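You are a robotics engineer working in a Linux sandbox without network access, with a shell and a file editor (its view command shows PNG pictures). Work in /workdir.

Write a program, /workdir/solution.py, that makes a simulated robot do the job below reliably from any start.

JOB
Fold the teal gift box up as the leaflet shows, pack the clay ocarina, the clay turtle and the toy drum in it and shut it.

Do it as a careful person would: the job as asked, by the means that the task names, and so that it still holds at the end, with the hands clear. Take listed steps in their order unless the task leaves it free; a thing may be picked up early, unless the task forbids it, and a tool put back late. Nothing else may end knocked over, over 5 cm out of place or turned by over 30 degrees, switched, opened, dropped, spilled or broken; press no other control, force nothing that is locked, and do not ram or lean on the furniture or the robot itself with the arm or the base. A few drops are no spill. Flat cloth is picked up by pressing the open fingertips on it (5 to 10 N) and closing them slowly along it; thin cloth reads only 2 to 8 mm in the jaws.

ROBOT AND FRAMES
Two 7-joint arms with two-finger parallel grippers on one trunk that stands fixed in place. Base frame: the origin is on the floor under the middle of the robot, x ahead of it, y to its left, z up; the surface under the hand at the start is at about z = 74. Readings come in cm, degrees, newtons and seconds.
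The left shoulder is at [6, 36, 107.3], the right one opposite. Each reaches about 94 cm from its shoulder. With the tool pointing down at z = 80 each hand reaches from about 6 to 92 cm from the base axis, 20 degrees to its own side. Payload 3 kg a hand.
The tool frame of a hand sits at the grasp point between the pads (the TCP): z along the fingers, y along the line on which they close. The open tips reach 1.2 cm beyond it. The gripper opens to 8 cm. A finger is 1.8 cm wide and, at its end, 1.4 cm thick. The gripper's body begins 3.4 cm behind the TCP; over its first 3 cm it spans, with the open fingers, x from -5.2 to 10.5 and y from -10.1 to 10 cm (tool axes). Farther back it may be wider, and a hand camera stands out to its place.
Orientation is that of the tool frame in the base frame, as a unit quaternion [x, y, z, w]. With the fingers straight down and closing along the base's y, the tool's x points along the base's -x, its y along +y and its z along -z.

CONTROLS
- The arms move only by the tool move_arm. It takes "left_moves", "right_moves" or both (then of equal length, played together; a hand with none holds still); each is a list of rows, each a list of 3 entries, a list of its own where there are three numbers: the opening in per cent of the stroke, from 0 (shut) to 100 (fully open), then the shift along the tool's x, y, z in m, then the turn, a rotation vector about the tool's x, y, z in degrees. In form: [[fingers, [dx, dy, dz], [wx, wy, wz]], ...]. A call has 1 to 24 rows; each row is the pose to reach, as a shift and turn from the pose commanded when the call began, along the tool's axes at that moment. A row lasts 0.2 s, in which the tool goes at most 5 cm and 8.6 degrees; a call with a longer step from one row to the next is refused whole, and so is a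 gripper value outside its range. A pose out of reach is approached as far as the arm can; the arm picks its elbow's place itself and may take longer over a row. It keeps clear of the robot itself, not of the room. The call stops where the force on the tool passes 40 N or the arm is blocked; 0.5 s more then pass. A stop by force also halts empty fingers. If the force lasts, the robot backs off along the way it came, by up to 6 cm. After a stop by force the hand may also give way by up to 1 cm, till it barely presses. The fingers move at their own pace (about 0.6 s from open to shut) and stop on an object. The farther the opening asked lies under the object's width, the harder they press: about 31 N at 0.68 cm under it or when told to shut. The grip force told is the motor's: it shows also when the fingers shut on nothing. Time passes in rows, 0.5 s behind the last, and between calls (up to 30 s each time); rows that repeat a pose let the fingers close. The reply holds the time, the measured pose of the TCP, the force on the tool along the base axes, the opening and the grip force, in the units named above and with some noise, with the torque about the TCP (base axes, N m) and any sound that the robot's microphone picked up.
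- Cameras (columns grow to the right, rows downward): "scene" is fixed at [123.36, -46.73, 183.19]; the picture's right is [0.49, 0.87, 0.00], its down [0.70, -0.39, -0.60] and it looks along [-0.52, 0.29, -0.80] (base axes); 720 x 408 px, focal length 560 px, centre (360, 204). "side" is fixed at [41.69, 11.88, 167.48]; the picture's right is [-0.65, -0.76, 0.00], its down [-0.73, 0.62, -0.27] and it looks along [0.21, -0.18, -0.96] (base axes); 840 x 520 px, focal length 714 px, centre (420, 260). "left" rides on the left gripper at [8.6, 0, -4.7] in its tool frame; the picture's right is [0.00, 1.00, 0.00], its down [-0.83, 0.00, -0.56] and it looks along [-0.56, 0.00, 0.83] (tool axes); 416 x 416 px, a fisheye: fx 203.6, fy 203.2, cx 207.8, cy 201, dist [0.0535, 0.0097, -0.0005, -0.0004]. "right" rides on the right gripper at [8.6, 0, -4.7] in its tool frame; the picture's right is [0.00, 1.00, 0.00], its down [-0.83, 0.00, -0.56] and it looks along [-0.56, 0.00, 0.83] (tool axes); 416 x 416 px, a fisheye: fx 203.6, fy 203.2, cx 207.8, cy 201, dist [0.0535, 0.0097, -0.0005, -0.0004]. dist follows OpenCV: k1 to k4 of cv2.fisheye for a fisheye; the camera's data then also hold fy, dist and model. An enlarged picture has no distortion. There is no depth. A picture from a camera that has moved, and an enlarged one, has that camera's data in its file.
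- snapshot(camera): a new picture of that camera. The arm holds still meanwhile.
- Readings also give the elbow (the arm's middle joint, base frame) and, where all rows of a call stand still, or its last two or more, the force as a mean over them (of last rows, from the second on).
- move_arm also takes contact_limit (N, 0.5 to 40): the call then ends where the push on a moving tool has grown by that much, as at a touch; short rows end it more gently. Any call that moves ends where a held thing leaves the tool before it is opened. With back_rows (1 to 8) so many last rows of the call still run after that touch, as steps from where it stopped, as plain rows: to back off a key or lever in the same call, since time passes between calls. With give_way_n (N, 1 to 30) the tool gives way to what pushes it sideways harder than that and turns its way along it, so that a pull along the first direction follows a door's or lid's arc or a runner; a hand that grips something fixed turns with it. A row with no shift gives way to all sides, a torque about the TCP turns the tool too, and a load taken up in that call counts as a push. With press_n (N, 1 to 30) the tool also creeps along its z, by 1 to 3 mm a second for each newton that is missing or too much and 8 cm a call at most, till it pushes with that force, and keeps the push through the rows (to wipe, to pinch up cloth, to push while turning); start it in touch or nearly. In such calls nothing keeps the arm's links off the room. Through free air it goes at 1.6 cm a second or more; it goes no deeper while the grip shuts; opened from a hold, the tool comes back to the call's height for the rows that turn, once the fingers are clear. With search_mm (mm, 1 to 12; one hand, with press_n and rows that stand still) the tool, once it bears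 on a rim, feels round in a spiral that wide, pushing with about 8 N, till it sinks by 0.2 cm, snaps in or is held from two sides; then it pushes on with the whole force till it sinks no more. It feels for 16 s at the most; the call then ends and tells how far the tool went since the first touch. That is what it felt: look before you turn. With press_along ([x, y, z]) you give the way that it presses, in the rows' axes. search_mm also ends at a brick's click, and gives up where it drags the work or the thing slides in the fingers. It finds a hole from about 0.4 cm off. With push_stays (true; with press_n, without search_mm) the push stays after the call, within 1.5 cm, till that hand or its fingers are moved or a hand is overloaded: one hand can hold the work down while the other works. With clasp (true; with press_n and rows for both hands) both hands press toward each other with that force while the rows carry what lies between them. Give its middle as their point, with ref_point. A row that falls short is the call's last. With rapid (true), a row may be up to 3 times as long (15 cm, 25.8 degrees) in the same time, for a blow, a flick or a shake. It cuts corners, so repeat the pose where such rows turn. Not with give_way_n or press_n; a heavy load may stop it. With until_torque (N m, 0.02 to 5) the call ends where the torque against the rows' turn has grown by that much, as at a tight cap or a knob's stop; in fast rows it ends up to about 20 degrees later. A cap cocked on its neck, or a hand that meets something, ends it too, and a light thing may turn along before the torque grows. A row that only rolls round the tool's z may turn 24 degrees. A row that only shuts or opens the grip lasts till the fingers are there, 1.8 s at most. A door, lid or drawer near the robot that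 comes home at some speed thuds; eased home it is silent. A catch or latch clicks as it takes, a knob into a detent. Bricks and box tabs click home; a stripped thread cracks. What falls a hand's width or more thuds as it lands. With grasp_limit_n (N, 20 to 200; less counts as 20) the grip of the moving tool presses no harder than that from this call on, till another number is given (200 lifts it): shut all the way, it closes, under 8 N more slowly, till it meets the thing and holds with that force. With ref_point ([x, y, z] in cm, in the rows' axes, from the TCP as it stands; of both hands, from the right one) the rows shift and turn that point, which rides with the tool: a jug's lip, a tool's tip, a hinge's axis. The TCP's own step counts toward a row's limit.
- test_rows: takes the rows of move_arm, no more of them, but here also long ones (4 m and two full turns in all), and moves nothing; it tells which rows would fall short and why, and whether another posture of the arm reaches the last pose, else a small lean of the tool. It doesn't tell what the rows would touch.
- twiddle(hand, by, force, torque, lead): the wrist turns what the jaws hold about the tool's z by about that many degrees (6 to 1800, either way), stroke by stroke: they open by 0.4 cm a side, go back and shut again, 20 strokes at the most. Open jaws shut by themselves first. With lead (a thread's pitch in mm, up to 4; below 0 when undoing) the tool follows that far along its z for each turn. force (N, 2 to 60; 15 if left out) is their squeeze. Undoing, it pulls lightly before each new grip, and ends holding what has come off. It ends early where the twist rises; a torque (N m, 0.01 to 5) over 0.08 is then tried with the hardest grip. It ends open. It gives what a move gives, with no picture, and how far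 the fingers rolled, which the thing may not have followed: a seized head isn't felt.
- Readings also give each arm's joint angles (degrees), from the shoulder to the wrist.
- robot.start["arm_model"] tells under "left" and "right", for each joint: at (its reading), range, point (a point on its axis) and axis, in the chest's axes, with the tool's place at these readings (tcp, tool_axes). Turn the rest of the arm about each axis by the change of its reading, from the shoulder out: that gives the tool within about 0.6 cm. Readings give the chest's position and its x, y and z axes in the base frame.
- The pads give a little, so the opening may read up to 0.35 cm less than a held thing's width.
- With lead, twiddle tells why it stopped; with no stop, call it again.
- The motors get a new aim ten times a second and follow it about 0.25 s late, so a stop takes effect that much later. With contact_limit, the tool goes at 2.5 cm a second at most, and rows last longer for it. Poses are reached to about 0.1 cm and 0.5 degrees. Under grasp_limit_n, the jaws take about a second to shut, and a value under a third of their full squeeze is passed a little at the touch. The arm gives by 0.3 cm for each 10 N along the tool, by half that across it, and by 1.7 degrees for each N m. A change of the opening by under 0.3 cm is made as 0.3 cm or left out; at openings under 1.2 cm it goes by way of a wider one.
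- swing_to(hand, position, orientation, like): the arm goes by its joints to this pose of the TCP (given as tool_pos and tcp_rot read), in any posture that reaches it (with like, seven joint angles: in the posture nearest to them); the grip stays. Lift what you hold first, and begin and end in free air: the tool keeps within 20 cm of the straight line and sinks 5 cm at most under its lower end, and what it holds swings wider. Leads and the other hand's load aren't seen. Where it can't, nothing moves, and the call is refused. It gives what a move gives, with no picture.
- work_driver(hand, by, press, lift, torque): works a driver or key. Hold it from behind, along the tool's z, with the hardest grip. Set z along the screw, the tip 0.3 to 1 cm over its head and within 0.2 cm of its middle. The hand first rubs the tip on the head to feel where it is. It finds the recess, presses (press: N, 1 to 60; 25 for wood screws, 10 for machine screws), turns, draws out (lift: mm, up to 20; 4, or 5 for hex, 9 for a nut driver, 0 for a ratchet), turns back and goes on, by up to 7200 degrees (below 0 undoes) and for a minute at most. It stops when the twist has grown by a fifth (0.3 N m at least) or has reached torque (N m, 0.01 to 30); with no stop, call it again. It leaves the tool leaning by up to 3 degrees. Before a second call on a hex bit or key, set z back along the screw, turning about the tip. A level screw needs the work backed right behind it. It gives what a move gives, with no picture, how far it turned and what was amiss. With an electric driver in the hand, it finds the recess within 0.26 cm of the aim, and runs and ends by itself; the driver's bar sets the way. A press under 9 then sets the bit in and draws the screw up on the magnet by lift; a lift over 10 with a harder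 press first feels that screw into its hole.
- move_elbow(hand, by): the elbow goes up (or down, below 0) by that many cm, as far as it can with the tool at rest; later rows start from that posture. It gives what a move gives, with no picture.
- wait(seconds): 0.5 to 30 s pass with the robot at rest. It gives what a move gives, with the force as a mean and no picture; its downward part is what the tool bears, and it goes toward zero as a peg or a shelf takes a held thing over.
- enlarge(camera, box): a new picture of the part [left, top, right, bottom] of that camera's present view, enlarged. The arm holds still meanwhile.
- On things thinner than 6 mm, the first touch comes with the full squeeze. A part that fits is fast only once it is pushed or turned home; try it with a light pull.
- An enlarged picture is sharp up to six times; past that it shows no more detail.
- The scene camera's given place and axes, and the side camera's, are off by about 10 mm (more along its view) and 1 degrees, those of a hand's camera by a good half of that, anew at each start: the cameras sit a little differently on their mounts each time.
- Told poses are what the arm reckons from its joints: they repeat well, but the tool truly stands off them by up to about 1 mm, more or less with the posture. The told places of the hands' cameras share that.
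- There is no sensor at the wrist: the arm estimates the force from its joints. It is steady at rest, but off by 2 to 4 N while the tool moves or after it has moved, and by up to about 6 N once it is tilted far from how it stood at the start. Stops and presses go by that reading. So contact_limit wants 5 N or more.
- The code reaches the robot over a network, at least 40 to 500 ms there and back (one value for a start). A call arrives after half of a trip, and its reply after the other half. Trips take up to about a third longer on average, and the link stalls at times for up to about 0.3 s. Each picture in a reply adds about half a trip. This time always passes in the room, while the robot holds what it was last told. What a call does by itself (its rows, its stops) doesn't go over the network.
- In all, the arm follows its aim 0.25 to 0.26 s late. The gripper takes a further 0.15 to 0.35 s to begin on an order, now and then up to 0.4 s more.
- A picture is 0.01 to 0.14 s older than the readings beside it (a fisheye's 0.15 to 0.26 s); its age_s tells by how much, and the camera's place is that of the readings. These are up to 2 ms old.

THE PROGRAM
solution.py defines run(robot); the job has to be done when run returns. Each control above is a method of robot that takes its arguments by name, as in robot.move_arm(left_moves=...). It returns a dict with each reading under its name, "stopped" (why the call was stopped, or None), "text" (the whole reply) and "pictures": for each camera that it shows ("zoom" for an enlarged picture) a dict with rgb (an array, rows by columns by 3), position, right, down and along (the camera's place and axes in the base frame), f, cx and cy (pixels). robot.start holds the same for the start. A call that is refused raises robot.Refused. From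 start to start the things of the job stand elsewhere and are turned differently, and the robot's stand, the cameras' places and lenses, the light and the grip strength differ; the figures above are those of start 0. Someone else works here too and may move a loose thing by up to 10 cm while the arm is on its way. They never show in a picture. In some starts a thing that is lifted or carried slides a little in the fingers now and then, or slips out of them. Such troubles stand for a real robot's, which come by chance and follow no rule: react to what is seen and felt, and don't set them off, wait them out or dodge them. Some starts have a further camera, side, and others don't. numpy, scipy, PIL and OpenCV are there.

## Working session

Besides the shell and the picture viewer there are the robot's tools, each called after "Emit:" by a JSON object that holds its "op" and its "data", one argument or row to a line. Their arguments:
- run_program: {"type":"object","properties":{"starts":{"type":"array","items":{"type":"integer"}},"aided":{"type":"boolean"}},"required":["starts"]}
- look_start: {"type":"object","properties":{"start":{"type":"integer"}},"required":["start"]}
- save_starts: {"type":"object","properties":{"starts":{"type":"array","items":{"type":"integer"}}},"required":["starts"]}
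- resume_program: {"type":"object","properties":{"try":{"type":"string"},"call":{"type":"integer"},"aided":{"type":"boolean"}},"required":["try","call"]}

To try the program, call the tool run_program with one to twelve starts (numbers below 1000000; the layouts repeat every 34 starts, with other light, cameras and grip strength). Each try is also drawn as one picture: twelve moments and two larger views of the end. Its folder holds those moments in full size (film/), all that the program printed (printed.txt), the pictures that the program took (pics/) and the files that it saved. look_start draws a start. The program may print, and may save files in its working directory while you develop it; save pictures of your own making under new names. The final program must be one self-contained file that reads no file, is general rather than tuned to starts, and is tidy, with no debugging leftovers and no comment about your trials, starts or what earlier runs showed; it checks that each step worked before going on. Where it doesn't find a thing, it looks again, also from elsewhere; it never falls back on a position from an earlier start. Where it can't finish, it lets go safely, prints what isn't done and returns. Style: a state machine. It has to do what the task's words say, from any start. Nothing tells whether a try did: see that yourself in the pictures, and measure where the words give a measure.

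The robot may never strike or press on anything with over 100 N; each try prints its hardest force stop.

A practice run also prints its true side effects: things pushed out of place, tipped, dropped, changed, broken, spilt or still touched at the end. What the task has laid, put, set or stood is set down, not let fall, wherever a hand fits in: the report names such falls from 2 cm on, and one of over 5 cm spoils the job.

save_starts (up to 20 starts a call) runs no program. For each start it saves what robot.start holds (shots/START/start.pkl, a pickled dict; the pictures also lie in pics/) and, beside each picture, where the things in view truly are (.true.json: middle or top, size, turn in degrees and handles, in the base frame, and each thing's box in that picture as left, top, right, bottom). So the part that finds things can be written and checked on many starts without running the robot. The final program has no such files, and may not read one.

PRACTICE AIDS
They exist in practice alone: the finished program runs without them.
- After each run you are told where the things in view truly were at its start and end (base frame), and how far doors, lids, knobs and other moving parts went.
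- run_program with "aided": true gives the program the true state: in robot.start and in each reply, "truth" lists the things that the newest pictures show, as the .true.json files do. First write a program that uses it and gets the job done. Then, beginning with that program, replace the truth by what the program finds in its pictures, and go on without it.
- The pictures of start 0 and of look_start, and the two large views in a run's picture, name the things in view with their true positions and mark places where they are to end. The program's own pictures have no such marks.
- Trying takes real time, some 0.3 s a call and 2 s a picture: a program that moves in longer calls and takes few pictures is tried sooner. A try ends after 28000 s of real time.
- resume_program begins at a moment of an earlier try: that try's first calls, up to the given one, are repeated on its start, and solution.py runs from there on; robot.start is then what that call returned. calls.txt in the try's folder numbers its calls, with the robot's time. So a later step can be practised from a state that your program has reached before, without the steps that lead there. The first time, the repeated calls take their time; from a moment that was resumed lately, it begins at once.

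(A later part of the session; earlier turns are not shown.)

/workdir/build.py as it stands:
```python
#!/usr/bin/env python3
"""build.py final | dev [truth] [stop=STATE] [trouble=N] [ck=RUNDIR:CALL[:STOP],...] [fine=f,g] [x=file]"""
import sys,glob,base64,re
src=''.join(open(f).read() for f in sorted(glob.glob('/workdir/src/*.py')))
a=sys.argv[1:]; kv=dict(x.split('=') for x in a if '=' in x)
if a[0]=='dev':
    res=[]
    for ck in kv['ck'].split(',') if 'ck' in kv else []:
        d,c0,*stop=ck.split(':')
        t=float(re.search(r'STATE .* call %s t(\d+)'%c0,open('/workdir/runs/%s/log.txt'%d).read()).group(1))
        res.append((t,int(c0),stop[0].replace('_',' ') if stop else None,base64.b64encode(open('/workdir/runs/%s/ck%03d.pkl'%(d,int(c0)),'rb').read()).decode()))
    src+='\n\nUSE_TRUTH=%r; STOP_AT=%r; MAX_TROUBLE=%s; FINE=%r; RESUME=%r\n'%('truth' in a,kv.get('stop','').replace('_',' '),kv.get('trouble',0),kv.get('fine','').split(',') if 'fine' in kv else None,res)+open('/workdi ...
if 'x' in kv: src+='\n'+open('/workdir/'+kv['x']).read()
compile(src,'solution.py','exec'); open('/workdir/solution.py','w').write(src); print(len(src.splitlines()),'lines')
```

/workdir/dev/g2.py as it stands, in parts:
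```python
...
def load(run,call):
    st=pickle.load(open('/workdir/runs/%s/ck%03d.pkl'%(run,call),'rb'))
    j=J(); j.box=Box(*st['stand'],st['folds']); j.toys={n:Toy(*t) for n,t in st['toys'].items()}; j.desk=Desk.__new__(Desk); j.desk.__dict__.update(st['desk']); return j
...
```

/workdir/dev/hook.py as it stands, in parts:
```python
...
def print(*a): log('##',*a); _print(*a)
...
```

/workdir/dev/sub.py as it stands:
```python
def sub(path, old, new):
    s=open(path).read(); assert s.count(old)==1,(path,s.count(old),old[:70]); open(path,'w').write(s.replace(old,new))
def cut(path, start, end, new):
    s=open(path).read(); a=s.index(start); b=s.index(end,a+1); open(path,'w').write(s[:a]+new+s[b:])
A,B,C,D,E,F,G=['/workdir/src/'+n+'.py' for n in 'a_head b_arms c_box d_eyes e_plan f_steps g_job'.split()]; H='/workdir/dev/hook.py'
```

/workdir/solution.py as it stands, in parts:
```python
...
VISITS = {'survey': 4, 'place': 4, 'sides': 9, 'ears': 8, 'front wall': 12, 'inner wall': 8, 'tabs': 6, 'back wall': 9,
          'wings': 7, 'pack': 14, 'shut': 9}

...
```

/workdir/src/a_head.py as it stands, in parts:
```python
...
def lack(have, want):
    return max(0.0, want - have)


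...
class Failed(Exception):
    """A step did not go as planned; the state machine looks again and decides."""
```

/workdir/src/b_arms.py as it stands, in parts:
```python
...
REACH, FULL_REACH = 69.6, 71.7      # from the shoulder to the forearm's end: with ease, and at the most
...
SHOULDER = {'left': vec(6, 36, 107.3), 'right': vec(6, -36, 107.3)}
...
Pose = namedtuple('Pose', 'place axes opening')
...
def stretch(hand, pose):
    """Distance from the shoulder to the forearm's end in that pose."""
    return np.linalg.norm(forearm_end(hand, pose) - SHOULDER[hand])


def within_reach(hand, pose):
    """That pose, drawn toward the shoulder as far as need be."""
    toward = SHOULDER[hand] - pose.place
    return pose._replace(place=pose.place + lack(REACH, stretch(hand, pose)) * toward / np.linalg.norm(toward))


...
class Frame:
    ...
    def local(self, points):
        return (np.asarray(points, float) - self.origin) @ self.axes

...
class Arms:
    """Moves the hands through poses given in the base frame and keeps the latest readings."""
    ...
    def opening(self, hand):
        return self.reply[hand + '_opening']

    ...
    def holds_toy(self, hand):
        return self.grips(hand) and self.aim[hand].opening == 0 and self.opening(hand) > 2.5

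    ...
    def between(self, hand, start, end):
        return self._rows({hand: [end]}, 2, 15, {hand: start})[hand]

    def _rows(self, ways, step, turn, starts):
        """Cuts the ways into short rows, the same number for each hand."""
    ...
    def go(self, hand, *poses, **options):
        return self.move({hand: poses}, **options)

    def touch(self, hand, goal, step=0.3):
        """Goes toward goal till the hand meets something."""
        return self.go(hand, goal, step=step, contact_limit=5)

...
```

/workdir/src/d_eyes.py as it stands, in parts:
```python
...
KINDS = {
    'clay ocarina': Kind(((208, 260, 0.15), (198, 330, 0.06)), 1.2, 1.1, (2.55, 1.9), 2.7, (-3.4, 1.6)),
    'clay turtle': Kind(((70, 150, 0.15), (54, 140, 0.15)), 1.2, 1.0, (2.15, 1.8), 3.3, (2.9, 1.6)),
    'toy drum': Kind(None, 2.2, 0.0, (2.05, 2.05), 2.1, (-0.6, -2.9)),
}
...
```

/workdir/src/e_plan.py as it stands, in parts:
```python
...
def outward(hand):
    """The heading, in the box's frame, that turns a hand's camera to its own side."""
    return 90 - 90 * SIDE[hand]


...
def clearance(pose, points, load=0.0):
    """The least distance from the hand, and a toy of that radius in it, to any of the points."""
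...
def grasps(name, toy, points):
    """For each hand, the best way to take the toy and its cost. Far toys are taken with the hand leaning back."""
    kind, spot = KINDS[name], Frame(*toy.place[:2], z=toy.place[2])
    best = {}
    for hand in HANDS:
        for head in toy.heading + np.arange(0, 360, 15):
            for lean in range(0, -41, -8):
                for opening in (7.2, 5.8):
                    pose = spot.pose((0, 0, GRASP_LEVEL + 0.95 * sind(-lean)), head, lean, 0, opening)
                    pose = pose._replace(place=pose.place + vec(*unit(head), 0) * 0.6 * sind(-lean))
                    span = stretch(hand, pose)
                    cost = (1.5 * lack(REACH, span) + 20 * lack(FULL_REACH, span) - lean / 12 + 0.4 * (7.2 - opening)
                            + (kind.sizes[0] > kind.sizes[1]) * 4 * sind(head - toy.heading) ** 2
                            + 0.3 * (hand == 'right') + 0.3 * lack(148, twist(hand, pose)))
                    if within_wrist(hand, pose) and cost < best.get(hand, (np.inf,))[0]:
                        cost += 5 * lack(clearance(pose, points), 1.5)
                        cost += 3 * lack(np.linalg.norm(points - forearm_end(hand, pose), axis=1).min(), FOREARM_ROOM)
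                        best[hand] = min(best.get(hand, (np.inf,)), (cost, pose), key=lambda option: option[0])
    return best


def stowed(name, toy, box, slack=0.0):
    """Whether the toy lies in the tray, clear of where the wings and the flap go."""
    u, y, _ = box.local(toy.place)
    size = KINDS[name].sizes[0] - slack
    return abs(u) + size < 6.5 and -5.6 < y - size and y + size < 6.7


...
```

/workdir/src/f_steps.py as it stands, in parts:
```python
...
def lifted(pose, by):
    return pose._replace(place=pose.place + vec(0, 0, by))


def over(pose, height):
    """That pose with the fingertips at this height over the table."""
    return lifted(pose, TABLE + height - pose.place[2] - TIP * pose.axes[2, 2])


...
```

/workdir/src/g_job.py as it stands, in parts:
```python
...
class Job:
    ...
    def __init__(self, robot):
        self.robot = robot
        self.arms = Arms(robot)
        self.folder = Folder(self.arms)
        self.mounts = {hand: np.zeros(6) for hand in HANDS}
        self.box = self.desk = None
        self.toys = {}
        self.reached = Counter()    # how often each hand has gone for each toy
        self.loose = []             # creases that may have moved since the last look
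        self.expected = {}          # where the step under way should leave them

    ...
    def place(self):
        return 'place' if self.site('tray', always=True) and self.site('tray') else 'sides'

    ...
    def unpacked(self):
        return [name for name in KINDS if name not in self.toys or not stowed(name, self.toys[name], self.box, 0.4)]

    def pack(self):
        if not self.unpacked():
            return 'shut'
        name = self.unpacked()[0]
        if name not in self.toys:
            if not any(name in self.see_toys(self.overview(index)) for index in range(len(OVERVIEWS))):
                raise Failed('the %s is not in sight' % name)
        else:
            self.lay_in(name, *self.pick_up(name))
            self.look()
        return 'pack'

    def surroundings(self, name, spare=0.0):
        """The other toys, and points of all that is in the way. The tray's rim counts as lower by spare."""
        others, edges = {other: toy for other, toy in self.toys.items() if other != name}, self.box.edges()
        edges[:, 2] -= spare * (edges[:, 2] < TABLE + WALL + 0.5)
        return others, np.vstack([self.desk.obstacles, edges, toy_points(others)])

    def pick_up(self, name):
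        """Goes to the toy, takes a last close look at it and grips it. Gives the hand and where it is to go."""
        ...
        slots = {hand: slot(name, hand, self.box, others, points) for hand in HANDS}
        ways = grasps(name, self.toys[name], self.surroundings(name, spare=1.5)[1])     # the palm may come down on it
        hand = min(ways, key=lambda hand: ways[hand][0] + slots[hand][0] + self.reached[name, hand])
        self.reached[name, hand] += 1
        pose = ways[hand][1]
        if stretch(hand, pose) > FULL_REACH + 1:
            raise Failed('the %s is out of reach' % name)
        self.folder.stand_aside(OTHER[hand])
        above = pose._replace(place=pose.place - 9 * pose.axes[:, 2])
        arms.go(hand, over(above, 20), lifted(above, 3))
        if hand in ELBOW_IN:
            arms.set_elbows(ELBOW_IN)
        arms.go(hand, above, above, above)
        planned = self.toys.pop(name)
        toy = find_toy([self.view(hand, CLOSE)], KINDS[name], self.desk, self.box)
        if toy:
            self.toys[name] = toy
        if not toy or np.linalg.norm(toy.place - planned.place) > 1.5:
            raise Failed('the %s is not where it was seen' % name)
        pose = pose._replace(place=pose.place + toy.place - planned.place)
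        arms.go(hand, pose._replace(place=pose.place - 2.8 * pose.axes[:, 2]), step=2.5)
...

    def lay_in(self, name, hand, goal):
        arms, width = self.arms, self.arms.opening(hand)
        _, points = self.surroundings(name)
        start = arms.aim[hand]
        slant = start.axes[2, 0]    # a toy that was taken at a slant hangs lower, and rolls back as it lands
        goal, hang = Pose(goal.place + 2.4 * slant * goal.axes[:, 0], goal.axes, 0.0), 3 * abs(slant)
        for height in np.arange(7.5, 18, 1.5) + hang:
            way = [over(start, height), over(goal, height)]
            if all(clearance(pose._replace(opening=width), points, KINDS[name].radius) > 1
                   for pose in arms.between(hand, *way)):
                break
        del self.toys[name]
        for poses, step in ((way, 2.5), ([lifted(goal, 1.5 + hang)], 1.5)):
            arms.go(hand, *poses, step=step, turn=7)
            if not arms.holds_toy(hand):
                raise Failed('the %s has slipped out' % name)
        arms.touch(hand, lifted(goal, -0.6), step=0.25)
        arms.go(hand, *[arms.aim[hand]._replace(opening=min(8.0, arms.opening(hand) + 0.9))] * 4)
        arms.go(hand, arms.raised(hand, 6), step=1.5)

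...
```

```bash
cd /workdir; grep -n "between(\|within_reach(" src/*.py | cut -c1-150; cp -r src dev/src_v6
PYTHONPATH=dev python3 - <<'E'
from sub import *
sub(B,'''def within_reach(hand, pose):
    """That pose, drawn toward the shoulder as far as need be."""
    toward = SHOULDER[hand] - pose.place
    return pose._replace(place=pose.place + lack(REACH, stretch(hand, pose)) * toward / np.linalg.norm(toward))
''','''def within_reach(hand, pose, reach=REACH):
    """That pose, drawn toward the shoulder as far as need be."""
    toward = SHOULDER[hand] - pose.place
    return pose._replace(place=pose.place + lack(reach, stretch(hand, pose)) * toward / np.linalg.norm(toward))
''')
sub(B,'''        return self._rows({hand: [end]}, 2, 15, {hand: start})[hand]
''','''        """The way from start to end, kept in reach: a hand that turns while it leans swings its wrist outward."""
        way = self._rows({hand: [end]}, 2.2, 6.9, {hand: start})[hand]
        return [*[within_reach(hand, pose, FULL_REACH - 1.2) for pose in way[:-1]], end]
''')
sub(G,'''        above = pose._replace(place=pose.place - 9 * pose.axes[:, 2])
        arms.go(hand, over(above, 20), lifted(above, 3))
''','''        above = pose._replace(place=pose.place - 9 * pose.axes[:, 2])
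        high, near, above = (within_reach(hand, on_way, FULL_REACH - 0.7)
                             for on_way in (over(above, 20), lifted(above, 3), above))
        arms.go(hand, *arms.between(hand, arms.aim[hand], high), near)
''')
sub(G,'''    def lay_in(self, name, hand, goal):
        arms, width = self.arms, self.arms.opening(hand)
        _, points = self.surroundings(name)
        start = arms.aim[hand]
        slant = start.axes[2, 0]    # a toy that was taken at a slant hangs lower, and rolls back as it lands
        goal, hang = Pose(goal.place + 2.4 * slant * goal.axes[:, 0], goal.axes, 0.0), 3 * abs(slant)
        for height in np.arange(7.5, 18, 1.5) + hang:
            way = [over(start, height), over(goal, height)]
            if all(clearance(pose._replace(opening=width), points, KINDS[name].radius) > 1
                   for pose in arms.between(hand, *way)):
                break
        del self.toys[name]
        for poses, step in ((way, 2.5), ([lifted(goal, 1.5 + hang)], 1.5)):
            arms.go(hand, *poses, step=step, turn=7)
            if not arms.holds_toy(hand):
                raise Failed('the %s has slipped out' % name)
        arms.touch(hand, lifted(goal, -0.6), step=0.25)
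''','''    def carry(self, name, hand, goal, hang):
        """Takes the toy to just above goal, no higher than it has to go."""
        arms, width = self.arms, self.arms.opening(hand)
        _, points = self.surroundings(name)
        for height in np.arange(7.5, 18, 1.5) + hang:
            start = within_reach(hand, over(arms.aim[hand], height), FULL_REACH - 0.4)
            way = arms.between(hand, start, over(goal, height))
            if all(clearance(pose._replace(opening=width), points, KINDS[name].radius) > 1 for pose in way):
                break
        for poses, step in (([start, *way], 2.5), ([lifted(goal, 1.5 + hang)], 1.5)):
            arms.go(hand, *poses, step=step, turn=7)
            if not arms.holds_toy(hand):
                raise Failed('the %s has slipped out' % name)

    def lay_in(self, name, hand, goal):
        arms, start = self.arms, self.arms.aim[hand]
        slant = start.axes[2, 0]    # a toy that was taken at a slant hangs lower, and rolls back as it lands
        goal, hang = Pose(goal.place + 2.4 * slant * goal.axes[:, 0], goal.axes, 0.0), 3 * abs(slant)
        del self.toys[name]
        try:
            self.carry(name, hand, goal, hang)
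        except Failed:
            if arms.holds_toy(hand):    # it goes back to where it lay, so that it is not set down on the rim
                self.carry(name, hand, start, hang)
            raise
        arms.touch(hand, lifted(goal, -0.6), step=0.25)
''')
sub(G,'''        self.reached = Counter()    # how often each hand has gone for each toy
''','''        self.reached = Counter()    # how often each hand has gone for each toy
        self.slack = dict.fromkeys(KINDS, 0.4)      # how far each toy may lie toward a wall and count as packed
''')
sub(G,'''        return [name for name in KINDS if name not in self.toys or not stowed(name, self.toys[name], self.box, 0.4)]
''','''        return [name for name in KINDS
                if name not in self.toys or not stowed(name, self.toys[name], self.box, self.slack[name])]
''')
sub(G,'''        else:
            self.lay_in(name, *self.pick_up(name))
''','''        else:
            self.slack[name] += 0.3 * stowed(name, self.toys[name], self.box, 1.5)     # by a wall it is hard to take up
            self.lay_in(name, *self.pick_up(name))
''')
sub(E,'''                        cost += 5 * lack(clearance(pose, points), 1.5)
''','''                        room = clearance(pose, points)
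                        cost += 5 * lack(room, 1.5) + 15 * lack(room, 0.3)
''')
E
./build.py final; cd dev; cat load.py; python3 g2.py | cut -c1-200
```

```text
src/b_arms.py:51:def within_reach(hand, pose):
src/b_arms.py:124:    def between(self, hand, start, end):
src/g_job.py:43:            arms.move({hand: [within_reach(hand, arms.shifted(hand, height * vec(0, 0.25 * SIDE[hand], 1)))]
src/g_job.py:48:        self.arms.move({hand: [within_reach(hand, pose)] * 3 for hand, pose in poses.items()})
src/g_job.py:308:                   for pose in arms.between(hand, *way)):
1744 lines
import glob
def load(parts='abcdefg'):
    g={}
    exec(compile(''.join(open(f).read() for f in sorted(glob.glob('/workdir/src/[%s]_*.py'%parts))),'src','exec'),g)
    return g
145_start295 294 Toy(place=array([81.39,  0.67, 74.  ]), heading=np.float64(139.37844973687316)) [ 13.88 -14.84   0.  ]
  left 3.0 [81.13  0.72 75.98] [-10.62 -24.    -0.  ] 7.2 tw 119 st 68.5 | slot 0.28 [-2.4  2.6  2. ] [179.31   0.    -0.  ] 69.3
    approach [56.8 57.8 58.8 59.6 60.2 60.8 61.2 61.5 61.7 61.9 62.1 62.3 62.5 62.8 63.3]
    carry [67.3 67.6 67.9 68.4 68.9 69.4 69.9 70.5 70.5 70.5 70.5 70.6 70.6 70.6 70.6 70.6 70.6 70.6 70.6 70.6 70.5 70.5 70.5 70.2 69.7 69.3 68.9 68.6]
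  right 4.11 [81.13  0.72 75.98] [349.38 -24.    -0.  ] 7.2 tw 95 st 70.1 | slot 0.0 [-3.4  1.6  2. ] [89.31  0.   -0.  ] 54.1
    approach [47.5 48.8 50.1 51.3 52.5 53.7 54.9 56.1 57.2 58.3 59.4 60.5 61.6 62.7 63.7 64.8 66. ]
    carry [69.  69.2 69.4 69.6 69.9 70.1 70.4 70.5 70.5 70.5 70.5 70.5 70.5 70.5 70.2 69.8 69.4 68.8 68.2 67.5 66.8 65.9 65.1 64.2 63.3 62.3 61.4 60.5 59.6 58.7 57.8 57.  56.2 55.5 54.9 54.2 53.7 53.2
145_start291 287 Toy(place=array([74.52,  1.56, 74.  ]), heading=np.float64(132.6731957276367)) [ 12.3  -13.17   0.  ]
  left 0.8 [74.52  1.56 75.7 ] [132.67   0.    -0.  ] 7.2 tw 24 st 68.7 | slot 0.0 [-3.4  1.6  2. ] [89.02  0.   -0.  ] 65.2
    approach [51.7 53.2 54.8 56.4 58.  59.7 61.4 63.1 64.9 66.7 68.5]
    carry [67.3 66.8 66.2 65.8 65.4 65.1 64.8 64.6 64.5 64.4]
  right 1.93 [74.52  1.56 75.7 ] [132.67   0.    -0.  ] 7.2 tw 121 st 70.2 | slot 0.0 [-3.4  1.6  2. ] [89.02  0.   -0.  ] 50.2
    approach [43.  44.2 45.4 46.7 48.  49.3 50.7 52.  53.4 54.8 56.3 57.7 59.2 60.7 62.2 63.7 65.2 66.8 68.4 69.9]
    carry [67.3 65.3 63.2 61.2 59.2 57.1 55.1 53.1 51.1 49.1]
145_start291 303 Toy(place=array([74.3,  8.2, 74. ]), heading=np.float64(134.9990009897739)) [ 18.99 -12.8    0.  ]
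  left 3.94 [74.43  8.08 75.91] [135. -16.  -0.] 7.2 tw 24 st 71.3 | slot 0.0 [-3.4  1.6  2. ] [88.94  0.   -0.  ] 65.2
    approach [51.8 53.4 55.2 57.  58.9 60.9 62.9 65.  67.1 69.3 70.6 73.8]
    carry [69.9 69.  68.2 67.5 66.8 66.3 65.8 65.3 65.  64.7 64.5 64.4 64.4]
  right 6.39 [74.39  7.87 76.01] [105. -32.  -0.] 7.2 tw 145 st 71.2 | slot 0.0 [-3.4  1.6  2. ] [88.94  0.   -0.  ] 50.1
    approach [43.  44.3 45.8 47.3 49.  50.7 52.4 54.2 56.  57.7 59.4 60.9 62.4 63.8 65.  66.1 67.  67.7 68.3 68.8 69.1 69.3 69.3 69.3 69.3]
    carry [68.1 66.2 64.2 62.4 60.5 58.8 57.  55.4 53.7 52.2 50.6 49.1]
145_start285 321 Toy(place=array([ 59.49, -21.17,  74.3 ]), heading=np.float64(118.30288689590127)) [-4.48  1.82  0.3 ]
  left 9.09 [ 59.4  -21.17  76.12] [-1.7 -8.  -0. ] 7.2 tw 88 st 68.4 | slot 0.1 [-2.9  1.6  2. ] [89.15  0.   -0.  ] 69.3
    approach [54.9 55.9 57.  58.  59.  60.  60.9 61.9 62.8 63.6 64.5 65.4 66.2 67.1]
    carry [67.8 68.1 68.3 68.6 68.8 68.9 69.  69.1 69.1 69.1 69.  68.9 68.8 68.6]
  right 8.68 [ 59.49 -21.17  76.  ] [358.3   0.   -0. ] 7.2 tw 118 st 47.8 | slot 0.0 [-3.4  1.6  2. ] [89.15  0.   -0.  ] 48.3
    approach [41.5 41.9 42.3 42.7 43.2 43.6 44.1 44.7 45.2 45.8 46.3 46.9 47.6]
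    carry [46.8 46.8 46.8 46.8 46.8 46.9 46.9 46.9 46.9 46.9 46.9 46.9 46.9 47.  47.  47.  47.  47.  47.  47.  47.  47.1 47.1 47.1 47.1 47.1 47.1 47.1 47.1 47.2 47.2 47.2 47.2 47.2 47.2 47.2 47.3 47.3
 47.3]
```

```bash
cd /workdir; PYTHONPATH=dev python3 - <<'E'
from sub import *
sub(E,'''                        room = clearance(pose, points)
                        cost += 5 * lack(room, 1.5) + 15 * lack(room, 0.3)
''','''                        room, shut_room = clearance(pose, points), clearance(pose._replace(opening=3.6), points)
                        cost += 5 * lack(room, 1.5) + 15 * lack(room, 0.3) + 30 * lack(shut_room, 0.3)
''')
E
./build.py final; cd dev; python3 g2.py | grep -v "approach\|carry\|^ 4"| cut -c1-200
cat > g3.py <<'E'
# compare planned grasps old/new over all pack checkpoints
import glob,pickle,numpy as np,time
def ld(d):
    g={}; exec(''.join(open(f).read() for f in sorted(glob.glob(d+'/[a-g]_*.py'))),g); return g
O,N=ld('/workdir/dev/src_v6'),ld('/workdir/src'); n=ch=0; seen=set(); worst=0
for f in sorted(glob.glob('/workdir/runs/1*/ck*.pkl')):
    st=pickle.load(open(f,'rb'))
    if st['state']!='pack': continue
    out=[]
    for g in (O,N):
        j=g['Job'].__new__(g['Job']); j.box=g['Box'](*st['stand'],st['folds']); j.toys={k:g['Toy'](*t) for k,t in st['toys'].items()}; j.desk=g['Desk'].__new__(g['Desk']); j.desk.__dict__.update(st['desk']); j.slack=dict.fromkeys(g['KINDS'],0.4)
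        u=[x for x in j.unpacked() if x in j.toys]
        if not u: break
        key=(f.split('_')[1].split('/')[0],u[0],tuple(j.toys[u[0]].place.round(0)))
        if g is O and key in seen: break
        seen.add(key); t=time.process_time()
        w=g['grasps'](u[0],j.toys[u[0]],j.surroundings(u[0],1.5)[1]); worst=max(worst,time.process_time()-t)
        out.append({h:(round(c,1),g['hand_angles'](h,p.axes).round()[:2].tolist(),p.opening) for h,(c,p) in w.items()})
    if len(out)==2:
        n+=1
        if out[0]!=out[1]: ch+=1; print(f[14:],u[0],j.box.local(j.toys[u[0]].place).round(1),*out,sep='\n   ')
print(n,ch,worst)
E
python3 g3.py | sed 's/np.float64//g'
```

```text
1744 lines
145_start295 294 Toy(place=array([81.39,  0.67, 74.  ]), heading=np.float64(139.37844973687316)) [ 13.88 -14.84   0.  ]
  left 3.0 [81.13  0.72 75.98] [-10.62 -24.    -0.  ] 7.2 tw 119 st 68.5 | slot 0.28 [-2.4  2.6  2. ] [179.31   0.    -0.  ] 69.3
  right 4.11 [81.13  0.72 75.98] [349.38 -24.    -0.  ] 7.2 tw 95 st 70.1 | slot 0.0 [-3.4  1.6  2. ] [89.31  0.   -0.  ] 54.1
145_start291 287 Toy(place=array([74.52,  1.56, 74.  ]), heading=np.float64(132.6731957276367)) [ 12.3  -13.17   0.  ]
  left 0.8 [74.52  1.56 75.7 ] [132.67   0.    -0.  ] 7.2 tw 24 st 68.7 | slot 0.0 [-3.4  1.6  2. ] [89.02  0.   -0.  ] 65.2
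  right 1.93 [74.52  1.56 75.7 ] [132.67   0.    -0.  ] 7.2 tw 121 st 70.2 | slot 0.0 [-3.4  1.6  2. ] [89.02  0.   -0.  ] 50.2
145_start291 303 Toy(place=array([74.3,  8.2, 74. ]), heading=np.float64(134.9990009897739)) [ 18.99 -12.8    0.  ]
  left 3.94 [74.43  8.08 75.91] [135. -16.  -0.] 7.2 tw 24 st 71.3 | slot 0.0 [-3.4  1.6  2. ] [88.94  0.   -0.  ] 65.2
  right 6.39 [74.39  7.87 76.01] [105. -32.  -0.] 7.2 tw 145 st 71.2 | slot 0.0 [-3.4  1.6  2. ] [88.94  0.   -0.  ] 50.1
145_start285 321 Toy(place=array([ 59.49, -21.17,  74.3 ]), heading=np.float64(118.30288689590127)) [-4.48  1.82  0.3 ]
  left 11.15 [ 59.63 -20.95  76.28] [238.3 -24.   -0. ] 5.8 tw 144 st 68.8 | slot 0.1 [-2.9  1.6  2. ] [89.15  0.   -0.  ] 69.3
  right 11.45 [ 59.63 -20.95  76.28] [238.3 -24.   -0. ] 5.8 tw 8 st 54.7 | slot 0.0 [-3.4  1.6  2. ] [89.15  0.   -0.  ] 48.3
116_start176/ck309.pkl
   clay ocarina
   [28.  25.9  0. ]
   {'left': ((1.6), [120.0, -16.0], 7.2), 'right': ((15.0), [375.0, -32.0], 7.2)}
   {'left': ((1.6), [120.0, -16.0], 7.2), 'right': ((28.5), [375.0, -32.0], 7.2)}
116_start176/ck324.pkl
   clay ocarina
   [22.6 33.1  0. ]
   {'left': ((0.3), [151.0, 0.0], 7.2), 'right': ((37.0), [376.0, -40.0], 7.2)}
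   {'left': ((0.3), [151.0, 0.0], 7.2), 'right': ((40.8), [376.0, -32.0], 7.2)}
133_start279/ck448.pkl
   toy drum
   [12.7 15.6  0. ]
   {'left': ((7.5), [100.0, 0.0], 7.2), 'right': ((6.8), [250.0, -40.0], 7.2)}
   {'left': ((10.4), [235.0, -40.0], 7.2), 'right': ((6.8), [250.0, -40.0], 7.2)}
145_start285/ck321.pkl
   clay ocarina
   [-4.5  1.8  0.3]
   {'left': ((8.4), [-47.0, -8.0], 7.2), 'right': ((7.8), [118.0, 0.0], 7.2)}
   {'left': ((11.1), [238.0, -24.0], 5.8), 'right': ((11.4), [238.0, -24.0], 5.8)}
48 4 0.40746056400000086
```

```bash
cd /workdir; PYTHONPATH=dev python3 - <<'E'
from sub import *
sub(E,'''                        room, shut_room = clearance(pose, points), clearance(pose._replace(opening=3.6), points)
                        cost += 5 * lack(room, 1.5) + 15 * lack(room, 0.3) + 30 * lack(shut_room, 0.3)
''','''                        cost += 5 * lack(clearance(pose, points), 1.5)
                        cost += 15 * sum(lack(clearance(pose._replace(opening=closing), points), 0.3)
                                         for closing in (opening - 1.2, 3.6))
''')
sub(G,"'pack': 14","'pack': 18")
E
./build.py final; awk 'length>125' solution.py; cd dev; python3 g3.py | sed 's/np.float64//g' | tail -11; cd ..;  ./build.py dev ck=145_start295:294 stop=shut
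```

```text
1745 lines
133_start279/ck448.pkl
   toy drum
   [12.7 15.6  0. ]
   {'left': ((7.5), [100.0, 0.0], 7.2), 'right': ((6.8), [250.0, -40.0], 7.2)}
   {'left': ((10.4), [235.0, -40.0], 7.2), 'right': ((6.8), [250.0, -40.0], 7.2)}
145_start285/ck321.pkl
   clay ocarina
   [-4.5  1.8  0.3]
   {'left': ((8.4), [-47.0, -8.0], 7.2), 'right': ((7.8), [118.0, 0.0], 7.2)}
   {'left': ((9.1), [-62.0, -8.0], 5.8), 'right': ((8.6), [283.0, 0.0], 5.8)}
48 4 0.5449078499999995
1876 lines
```

Emit:
{"op": "resume_program", "data": {
  "try": "145_start295",
  "call": 294,
  "aided": true
}}

```text
start 295: the program ran to its end; ended at 726 s after 57 calls; force stops 0; side effects: none; picture: runs/148_start295/film.png
truly, at the start (base frame, cm): teal gift box middle [60.0, -13.6, 74.1], turned 121.0 degrees; clay ocarina middle [81.3, 0.6, 75.1], turned -41.0 degrees; teal gift box inside top [59.8, -13.7, 74.3], turned 121.0 degrees; clay turtle middle [63.1, 11.8, 75.1], turned -59.0 degrees; toy drum middle [40.8, 0.9, 75.1], turned -107.0 degrees; leaflet middle [55.4, 28.1, 87.3], turned -4.0 degrees; teal gift box left back ear middle [57.0, -27.3, 74.1], turned to 0.0 degrees (shut 90.0, open 0.0); teal gift box left lid wing middle [48.3, -31.4, 74.1], turned to 0.0 degrees (shut 90.0, open 0.0); teal gift box back wall middle [51.7, -18.6, 74.1], turned to -0.0 degrees (shut 90.0, open 0.0); teal gift box lid middle [43.8, -23.4, 74.1], turned to -0.0 degrees (shut 90.0, open 0.0); teal gift box left side middle [65.3, -22.3, 74.1], turned to 0.0 degrees (shut 90.0, open 0.0); teal gift box lid flap middle [36.3, -27.9, 74.1], turned to 0.0 degrees (shut 90.0, open 0.0); teal gift box right lid wing middle [38.8, -15.8, 74.1], turned to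 0.0 degrees (shut 90.0, open 0.0); teal gift box right back ear middle [46.4, -9.9, 74.1], turned to 0.0 degrees (shut 90.0, open 0.0); teal gift box right side middle [54.7, -4.9, 74.1], turned to -0.0 degrees (shut 90.0, open 0.0); teal gift box left front ear middle [73.6, -17.3, 74.1], turned to -0.0 degrees (shut 90.0, open 0.0)
truly, at the end (base frame, cm): teal gift box middle [66.5, -13.2, 74.1], turned 89.0 degrees; clay ocarina middle [63.1, -14.9, 75.4], turned 142.0 degrees; teal gift box inside top [66.3, -13.2, 74.3], turned 89.0 degrees; clay turtle middle [65.3, -10.0, 75.4], turned 94.0 degrees; toy drum middle [68.7, -14.0, 75.4], turned 79.0 degrees; teal gift box right lid wing middle [49.3, -5.8, 81.0], turned to 91.7 degrees (shut 90.0, open 0.0); teal gift box left lid wing middle [49.1, -20.0, 81.0], turned to 92.2 degrees (shut 90.0, open 0.0); teal gift box right back ear middle [59.5, -8.3, 76.7], turned to 85.9 degrees (shut 90.0, open 0.0); teal gift box left back ear middle [59.3, -17.9, 76.7], turned to 85.2 degrees (shut 90.0, open 0.0); teal gift box lid flap middle [42.0, -12.8, 84.0], turned to 45.8 degrees (shut 90.0, open 0.0); teal gift box right side middle [66.6, -5.6, 76.7], turned to 90.8 degrees (shut 90.0, open 0.0); teal gift box left side middle [66.3, -20.8, 76.7], turned to 90.4 degrees (shut 90.0, open 0.0); teal gift box lid middle [48.7, -12.9, 79.2], turned to -0.7 degrees (shut 90.0, open 0.0); teal gift box back wall middle [57.0, -13.0, 75.3], turned to 25.7 degrees (shut 90.0, open 0.0); teal gift box wall top middle [73.3, -13.3, 79.3], turned to 84.2 degrees (shut 90.0, open 0.0); leaflet middle [55.4, 28.1, 87.3], turned -4.0 degrees
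truly, parts that move: teal gift box left back ear turns from 90 (shut) to 0 (open) degrees: 0 at the start, 0 to 85.2 on the way, 85.2 at the end; teal gift box left lid wing turns from 90 (shut) to 0 (open) degrees: 0 at the start, 0 to 92.2 on the way, 92.2 at the end; teal gift box back wall turns from 90 (shut) to 0 (open) degrees: -0 at the start, -0 to 25.7 on the way, 25.7 at the end; teal gift box lid turns from 90 (shut) to 0 (open) degrees: -0 at the start, -0.7 to -0 on the way, -0.7 at the end; teal gift box left side turns from 90 (shut) to 0 (open) degrees: 0 at the start, 0 to 90.4 on the way, 90.4 at the end; teal gift box lid flap turns from 90 (shut) to 0 (open) degrees: 0 at the start, 0 to 45.8 on the way, 45.8 at the end; teal gift box right lid wing turns from 90 (shut) to 0 (open) degrees: 0 at the start, 0 to 91.7 on the way, 91.7 at the end; teal gift box right back ear turns from 90 (shut) to 0 (open) degrees: 0 at the start, 0 to 85.9 on the way, 85.9 at the end
The box is folded, packed and shut.
```

```bash
cd /workdir; cat > dev/x_back.py <<'E'
_between=Arms.between; _n=[0]
def _b(self,hand,start,end):
    if traceback.extract_stack()[-2].name=='carry' and JOB.robot.time<626:
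        return self._rows({hand:[end]},2.2,6.9,{hand:start})[hand]
    return _between(self,hand,start,end)
Arms.between=_b
E
./build.py dev ck=145_start295:294:shut,145_start285:321 x=dev/x_back.py; sed -n 2,16p runs/148_start295/log.txt | cut -c1-150
```

```text
1883 lines
  295 t611 stand_aside/send  R(-23.22 18.09 35.05|2 0 0|8.0) iw=95 q [13.7, 15.1, 21.4, 105.8, -6.2, 60.1, -53.2] [3.7, -23.8, -3.3, 138.5, -1.6, 65.1
  296 t615 pick_up/send  L(14.47 -11.43 12.04|-0 -0 -0|7.4) fw=90 q [8.5, 51.5, 22.6, 80.9, -42.2, 32.0, -138.5] [3.6, -23.7, -3.2, 138.4, -1.7, 65.3,
  297 t617 swing left [8.5, 51.5, 22.6, 80.9, -42.2, 32.0, -138.5] [35.1, 49.1, -10.9, 83.2, 1.5, 25.3, -162.1] 
  298 t618 pick_up/send  L(14.53 -11.50 9.03|-0 1 -1|7.4)  q [34.2, 52.2, -9.9, 82.1, 1.0, 23.5, -162.2] [3.6, -23.7, -3.2, 138.4, -1.7, 65.3, -88.2]
  300 t621 pick_up/send  L(14.13 -13.81 3.38|-1 1 -0|7.4)  q [31.8, 63.4, -8.5, 69.9, 0.5, 24.3, -161.8] [3.6, -23.8, -3.2, 138.4, -1.7, 65.3, -88.2]
  301 t622 touch/send  L(13.88 -14.98 0.83|0 1 0|7.4)  q [30.7, 69.6, -7.9, 62.0, 0.1, 25.9, -161.6] [3.6, -23.8, -3.2, 138.4, -1.7, 65.3, -88.2]
  302 t625 grip/send  L(13.81 -14.96 0.82|1 1 0|4.5)  q [31.0, 69.6, -8.2, 62.0, 0.0, 25.9, -161.2] [3.6, -23.7, -3.2, 138.4, -1.7, 65.3, -88.2]
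  303 t630 carry/send  L(2.91 -0.83 8.92|0 -1 -1|4.5) MOVED ocarina -13.8 -10.8  q [50.2, 67.5, -27.2, 48.2, 23.7, 75.5, -25.4] [3.7, -23.7, -3.2, 138
  304 t632 carry/send  L(-2.24 3.63 8.59|-0 -0 -2|4.5) MOVED ocarina -4.6 -4.9  q [62.9, 62.2, -34.4, 64.2, 33.8, 63.3, 27.3] [3.7, -23.7, -3.2, 138.4
  305 t634 carry/send  L(-2.29 3.68 3.42|1 -1 -2|4.5)  q [61.4, 67.1, -32.2, 62.4, 34.4, 59.7, 27.3] [3.7, -23.7, -3.2, 138.4, -1.7, 65.3, -88.2]
  306 t638 touch/send*  L(-2.25 3.64 0.86|0 0 0|4.2)  q [61.3, 70.5, -32.8, 60.3, 36.4, 58.9, 27.0] [3.7, -23.7, -3.2, 138.4, -1.7, 65.3, -88.2]
  307 t639 lay_in/send  L(-2.26 3.64 0.86|-0 0 -0|5.1)  q [61.3, 70.5, -32.8, 60.2, 36.4, 58.9, 27.0] [3.7, -23.7, -3.2, 138.4, -1.7, 65.3, -88.2]
  308 t641 lay_in/send  L(-2.28 3.62 6.85|-0 1 -2|5.1)  q [62.6, 63.9, -33.9, 63.6, 34.2, 62.2, 27.2] [3.7, -23.7, -3.2, 138.4, -1.7, 65.3, -88.2]
  309 t642 rise/send  L(0.01 3.60 16.12|-0 -0 -1|5.1) R(-23.15 18.10 35.02|2 -0 1|8.0)  q [65.6, 53.3, -38.2, 70.7, 32.4, 66.7, 25.2] [3.7, -23.7, -3.
  310 t645 views_from/send  L(14.89 8.92 28.12|-1 -0 -2|7.8) R(-15.04 8.93 27.94|-0 1 0|8.0)  q [63.8, 16.4, -33.2, 105.6, 10.2, 60.9, -64.0] [7.4, -2
```

Emit:
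{"op": "resume_program", "data": {
  "try": "145_start295",
  "call": 294,
  "aided": true
}}

```text
start 295: the program ran to its end; ended at 799 s after 93 calls; force stops 0; side effects: none; picture: runs/149_start295/film.png
truly, at the start (base frame, cm): teal gift box middle [60.0, -13.6, 74.1], turned 121.0 degrees; clay ocarina middle [81.3, 0.6, 75.1], turned -41.0 degrees; teal gift box inside top [59.8, -13.7, 74.3], turned 121.0 degrees; clay turtle middle [63.1, 11.8, 75.1], turned -59.0 degrees; toy drum middle [40.8, 0.9, 75.1], turned -107.0 degrees; leaflet middle [55.4, 28.1, 87.3], turned -4.0 degrees; teal gift box left back ear middle [57.0, -27.3, 74.1], turned to 0.0 degrees (shut 90.0, open 0.0); teal gift box left lid wing middle [48.3, -31.4, 74.1], turned to 0.0 degrees (shut 90.0, open 0.0); teal gift box back wall middle [51.7, -18.6, 74.1], turned to -0.0 degrees (shut 90.0, open 0.0); teal gift box lid middle [43.8, -23.4, 74.1], turned to -0.0 degrees (shut 90.0, open 0.0); teal gift box left side middle [65.3, -22.3, 74.1], turned to 0.0 degrees (shut 90.0, open 0.0); teal gift box lid flap middle [36.3, -27.9, 74.1], turned to 0.0 degrees (shut 90.0, open 0.0); teal gift box right lid wing middle [38.8, -15.8, 74.1], turned to 0.0 degrees (shut 90.0, open 0.0); teal gift box right back ear middle [46.4, -9.9, 74.1], turned to 0.0 degrees (shut 90.0, open 0.0); teal gift box right side middle [54.7, -4.9, 74.1], turned to -0.0 degrees (shut 90.0, open 0.0); teal gift box left front ear middle [73.6, -17.3, 74.1], turned to -0.0 degrees (shut 90.0, open 0.0)
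truly, at the end (base frame, cm): teal gift box middle [66.4, -13.2, 74.1], turned 89.0 degrees; clay ocarina middle [65.0, -16.4, 75.4], turned 58.0 degrees; teal gift box inside top [66.2, -13.2, 74.3], turned 89.0 degrees; clay turtle middle [64.7, -9.9, 75.4], turned 105.0 degrees; toy drum middle [68.8, -13.4, 75.4], turned 80.0 degrees; teal gift box right lid wing middle [49.3, -5.7, 81.0], turned to 91.7 degrees (shut 90.0, open 0.0); teal gift box left lid wing middle [49.0, -20.0, 81.0], turned to 92.1 degrees (shut 90.0, open 0.0); teal gift box left back ear middle [59.3, -17.8, 76.7], turned to 85.2 degrees (shut 90.0, open 0.0); teal gift box right back ear middle [59.5, -8.3, 76.7], turned to 85.9 degrees (shut 90.0, open 0.0); teal gift box lid flap middle [41.9, -12.8, 84.0], turned to 45.8 degrees (shut 90.0, open 0.0); teal gift box left side middle [66.3, -20.8, 76.7], turned to 90.4 degrees (shut 90.0, open 0.0); teal gift box right side middle [66.5, -5.5, 76.7], turned to 90.8 degrees (shut 90.0, open 0.0); teal gift box lid middle [48.6, -12.9, 79.2], turned to -0.8 degrees (shut 90.0, open 0.0); teal gift box back wall middle [56.9, -13.0, 75.3], turned to 25.7 degrees (shut 90.0, open 0.0); teal gift box wall top middle [73.3, -13.3, 79.3], turned to 84.6 degrees (shut 90.0, open 0.0); leaflet middle [55.4, 28.1, 87.3], turned -4.0 degrees
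truly, parts that move: teal gift box left back ear turns from 90 (shut) to 0 (open) degrees: 0 at the start, 0 to 85.2 on the way, 85.2 at the end; teal gift box left lid wing turns from 90 (shut) to 0 (open) degrees: 0 at the start, 0 to 92.2 on the way, 92.1 at the end; teal gift box back wall turns from 90 (shut) to 0 (open) degrees: -0 at the start, -0 to 25.7 on the way, 25.7 at the end; teal gift box lid turns from 90 (shut) to 0 (open) degrees: -0 at the start, -0.8 to -0 on the way, -0.8 at the end; teal gift box left side turns from 90 (shut) to 0 (open) degrees: 0 at the start, 0 to 90.4 on the way, 90.4 at the end; teal gift box lid flap turns from 90 (shut) to 0 (open) degrees: 0 at the start, 0 to 45.8 on the way, 45.8 at the end; teal gift box right lid wing turns from 90 (shut) to 0 (open) degrees: 0 at the start, 0 to 91.7 on the way, 91.7 at the end; teal gift box right back ear turns from 90 (shut) to 0 (open) degrees: 0 at the start, 0 to 85.9 on the way, 85.9 at the end
Trouble with pack: the left hand fell short of its pose
Trouble with pack: the toy drum has slipped out
The box is folded, packed and shut.
```

Emit:
{"op": "resume_program", "data": {
  "try": "145_start285",
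  "call": 321,
  "aided": true
}}

```text
start 285: the program ran to its end; ended at 1031 s after 98 calls; force stops 0; side effects: gift ocarina was dropped, not set down; picture: runs/150_start285/film.png
truly, at the start (base frame, cm): teal gift box middle [59.4, -13.5, 74.1], turned 119.0 degrees; clay ocarina middle [81.0, 2.2, 75.1], turned -158.0 degrees; teal gift box inside top [59.2, -13.5, 74.3], turned 119.0 degrees; clay turtle middle [57.2, 5.9, 75.1], turned -14.0 degrees; toy drum middle [41.5, 2.3, 75.1], turned -47.0 degrees; leaflet middle [54.8, 28.2, 87.3], turned -3.0 degrees; teal gift box left back ear middle [55.8, -27.1, 74.1], turned to 0.0 degrees (shut 90.0, open 0.0); teal gift box left side middle [64.3, -22.4, 74.1], turned to -0.0 degrees (shut 90.0, open 0.0); teal gift box left lid wing middle [46.9, -30.7, 74.1], turned to 0.0 degrees (shut 90.0, open 0.0); teal gift box back wall middle [50.9, -18.2, 74.1], turned to -0.0 degrees (shut 90.0, open 0.0); teal gift box right front ear middle [63.0, 0.2, 74.1], turned to -0.0 degrees (shut 90.0, open 0.0); teal gift box right side middle [54.5, -4.5, 74.1], turned to -0.0 degrees (shut 90.0, open 0.0); teal gift box lid middle [42.8, -22.6, 74.1], turned to -0.0 degrees (shut 90.0, open 0.0); teal gift box left front ear middle [72.8, -17.7, 74.1], turned to -0.0 degrees (shut 90.0, open 0.0); teal gift box right back ear middle [46.0, -9.2, 74.1], turned to 0.0 degrees (shut 90.0, open 0.0); teal gift box front wall middle [67.9, -8.8, 74.1], turned to -0.0 degrees (shut 90.0, open 0.0)
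truly, at the end (base frame, cm): teal gift box middle [57.2, -7.6, 74.1], turned 89.0 degrees; clay ocarina middle [61.0, -7.3, 75.6], turned -80.0 degrees; teal gift box inside top [57.0, -7.6, 74.3], turned 89.0 degrees; clay turtle middle [55.8, -5.0, 75.4], turned 20.0 degrees; toy drum middle [56.1, -11.6, 75.4], turned -168.0 degrees; teal gift box right lid wing middle [56.9, -0.4, 77.4], turned to 91.5 degrees (shut 90.0, open 0.0); teal gift box left lid wing middle [56.7, -14.7, 77.4], turned to 92.9 degrees (shut 90.0, open 0.0); teal gift box right side middle [57.3, 0.1, 76.7], turned to 89.2 degrees (shut 90.0, open 0.0); teal gift box left side middle [57.1, -15.2, 76.7], turned to 91.2 degrees (shut 90.0, open 0.0); teal gift box lid middle [56.5, -7.5, 79.4], turned to 91.5 degrees (shut 90.0, open 0.0); teal gift box right back ear middle [50.4, -2.6, 76.7], turned to 89.4 degrees (shut 90.0, open 0.0); leaflet middle [54.8, 28.2, 87.3], turned -3.0 degrees; teal gift box left back ear middle [50.3, -12.2, 76.6], turned to 89.5 degrees (shut 90.0, open 0.0); teal gift box wall top middle [64.1, -7.7, 79.3], turned to 81.8 degrees (shut 90.0, open 0.0); teal gift box lid flap middle [63.2, -7.7, 77.4], turned to 88.0 degrees (shut 90.0, open 0.0); teal gift box back wall middle [49.9, -7.4, 76.7], turned to 87.4 degrees (shut 90.0, open 0.0)
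truly, parts that move: teal gift box left back ear turns from 90 (shut) to 0 (open) degrees: 0 at the start, 0 to 90 on the way, 89.5 at the end; teal gift box left side turns from 90 (shut) to 0 (open) degrees: -0 at the start, -0 to 91.3 on the way, 91.2 at the end; teal gift box left lid wing turns from 90 (shut) to 0 (open) degrees: 0 at the start, 0 to 93.7 on the way, 92.9 at the end; teal gift box back wall turns from 90 (shut) to 0 (open) degrees: -0 at the start, -0 to 90.5 on the way, 87.4 at the end; teal gift box right front ear turns from 90 (shut) to 0 (open) degrees: -0 at the start, -0 to -0 on the way, -0 at the end; teal gift box right side turns from 90 (shut) to 0 (open) degrees: -0 at the start, -0 to 89.2 on the way, 89.2 at the end; teal gift box lid turns from 90 (shut) to 0 (open) degrees: -0 at the start, -0.8 to 91.5 on the way, 91.5 at the end; teal gift box left front ear turns from 90 (shut) to 0 (open) degrees: -0 at the start, -0 to -0 on the way, -0 at the end
Trouble with pack: the clay ocarina is not where it was seen
Trouble with pack: the clay turtle was held by its ends only, and has been drawn clear for a better grip
The box is folded, packed and shut.
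```

```bash
cd /workdir; ./build.py final; sed -n 9,36p runs/149_start295/log.txt | sed 's/ q \[.*\] \[.*\]//' | cut -c1-170; echo; head -24 runs/150_start285/log.txt | sed 's/ q \[.*\] \[.*\]//' | cut -c1-170
```

```text
1745 lines
  303 t629 carry/send  L(6.98 -6.43 8.66|-0 1 -1|4.5) MOVED ocarina -8.3 -6.9  left hand out of reach, approached as far as the arm can: row 17 (row 17: the arm is stretc
  304 t632 carry/send  L(13.88 -14.97 8.85|-0 0 -1|4.5) MOVED ocarina 8.3 6.9 
  305 t634 carry/send  L(13.76 -14.97 3.52|0 1 -0|4.5) 
## Trouble with pack: the left hand fell short of its pose
  306 t636 touch/send*  L(13.69 -15.04 0.85|-1 1 -0|4.5) 
  307 t638 free/send  L(13.72 -14.95 0.85|-1 1 -0|5.5) 
  308 t639 free/send  L(13.72 -15.01 3.79|-0 1 -0|5.5) 
  309 t640 free/send  R(-23.20 18.12 38.01|0 -0 -1|8.0) 
  310 t642 rise/send  L(16.81 -14.86 16.06|-0 1 -1|5.5) R(-23.18 18.12 37.99|1 -1 -1|8.0) 
  311 t645 views_from/send  L(14.96 9.01 28.03|-0 -1 -2|7.8) R(-14.98 8.99 27.97|1 1 0|8.0) 
  312 t647 swing left [49.8, 14.5, -17.7, 106.1, 4.9, 60.3, -60.3] [18.9, 14.3, 15.7, 106.1, -4.7, 60.2, -54.5] 
  313 t648 swing right [7.6, -2.4, 1.4, 127.4, -0.2, 55.1, -80.4] [-10.3, -2.6, 19.2, 127.4, 0.8, 55.1, -81.1] 
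LOOK 315 (66.4 -13.2 89.1) mis 0.045 cpu 0.1 err 0.04 -0.03 0.1 bw=25/25 l=-0/-1 f=46/46 lw=96/92 rw=93/92
TOYS tur(25.2 4.0)e0.5 dru(13.7 25.8)e0.0 oca(14.1 -14.9)e0.2
STATE pack call 315 t648
  316 t652 stand_aside/send  L(48.94 19.30 34.83|-1 0 -0|7.8) 
  317 t656 pick_up/send  R(13.97 -11.54 12.29|0 -0 1|7.3) 
     resync right 0.25 0.0
  318 t657 pick_up/send  R(13.87 -11.48 9.00|1 -0 1|7.3) 
  320 t659 pick_up/send  R(14.05 -13.95 3.35|-0 -1 2|7.3) 
  321 t661 touch/send  R(14.11 -15.14 0.78|0 -0 1|7.3) 
  322 t663 grip/send  R(14.06 -15.11 0.79|1 -1 1|4.2) 
  323 t669 carry/send  R(5.59 -6.29 8.57|1 -1 2|4.2) MOVED ocarina -8.6 -8.0 
  324 t673 carry/send  R(-2.39 1.60 8.63|1 -1 1|4.2) MOVED ocarina -7.7 -8.3 
  325 t675 carry/send  R(-2.35 1.63 3.38|-0 -0 1|4.2) 
  326 t678 touch/send*  R(-2.33 1.64 1.72|1 -1 1|4.2) 
  327 t680 lay_in/send  R(-2.32 1.64 1.72|1 -1 1|5.2) MOVED ocarina 0.0 -0.7 
  328 t681 lay_in/send  R(-2.41 1.66 7.72|-0 -1 -0|5.2) 

STATE pack call 321 t792
  322 t796 stand_aside/send  L(52.36 14.07 35.07|-0 1 1|8.0) box -0.4 0.1 t0 
  323 t798 pick_up/send  R(-4.49 1.73 12.82|-1 -1 0|5.8) box -0.4 0.1 t0 fw=90
  324 t800 pick_up/send  R(-4.53 1.73 9.77|1 -1 0|5.8) box -0.4 0.1 t0 
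## Trouble with pack: the clay ocarina is not where it was seen
  326 t803 free/send  L(52.54 14.15 38.06|-0 -0 0|8.0) box -0.4 0.1 t0 
  327 t804 free/send  R(-4.52 1.75 12.76|-0 -0 -0|5.8) box -0.4 0.1 t0 
  328 t806 rise/send  L(52.51 14.11 38.04|-2 0 -1|8.0) R(-5.34 1.71 15.92|-1 -1 2|5.8) box -0.4 0.1 t0 
  329 t809 views_from/send  L(14.92 8.73 28.02|-1 2 1|8.0) R(-15.02 8.68 28.03|-1 -0 1|8.0) box -0.4 0.1 t0 
LOOK 331 (61.3 -17.0 89.3) mis 0.042 cpu 0.1 err -0.05 0.04 0.3 bw=27/28 l=1/-1 f=49/48 lw=97/92 rw=94/94
TOYS tur(32.1 8.9)e0.6 dru(19.1 20.1)e0.1 oca(0.4 -3.7)e0.2
STATE pack call 331 t809
  332 t814 stand_aside/send  L(52.74 13.89 35.11|0 0 -0|8.0) 
  333 t820 pick_up/send  R(32.08 8.79 12.54|1 1 2|7.1) 
  334 t822 pick_up/send  R(32.02 8.78 9.50|-1 -1 2|7.1) 
  336 t825 pick_up/send  R(31.63 8.76 3.29|-2 -1 2|7.1) 
  337 t827 touch/send  R(31.63 8.77 0.52|0 -0 1|7.1) 
  338 t830 grip/send  R(31.63 8.72 0.48|1 0 0|5.5) 
  339 t832 touch/send  R(27.65 8.65 0.72|-0 -1 -0|5.5) MOVED turtle -0.3 -4.0 
## Trouble with pack: the clay turtle was held by its ends only, and has been drawn clear for a better grip
  340 t834 touch/send  R(27.66 8.75 0.49|-0 1 1|5.5) 
  341 t836 free/send  R(27.66 8.74 0.49|-0 0 1|6.5) 
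  342 t837 free/send  R(27.62 8.73 3.52|0 -2 -1|6.5) 
  343 t840 free/send  L(52.83 13.95 38.05|-3 0 -2|8.0) 
```

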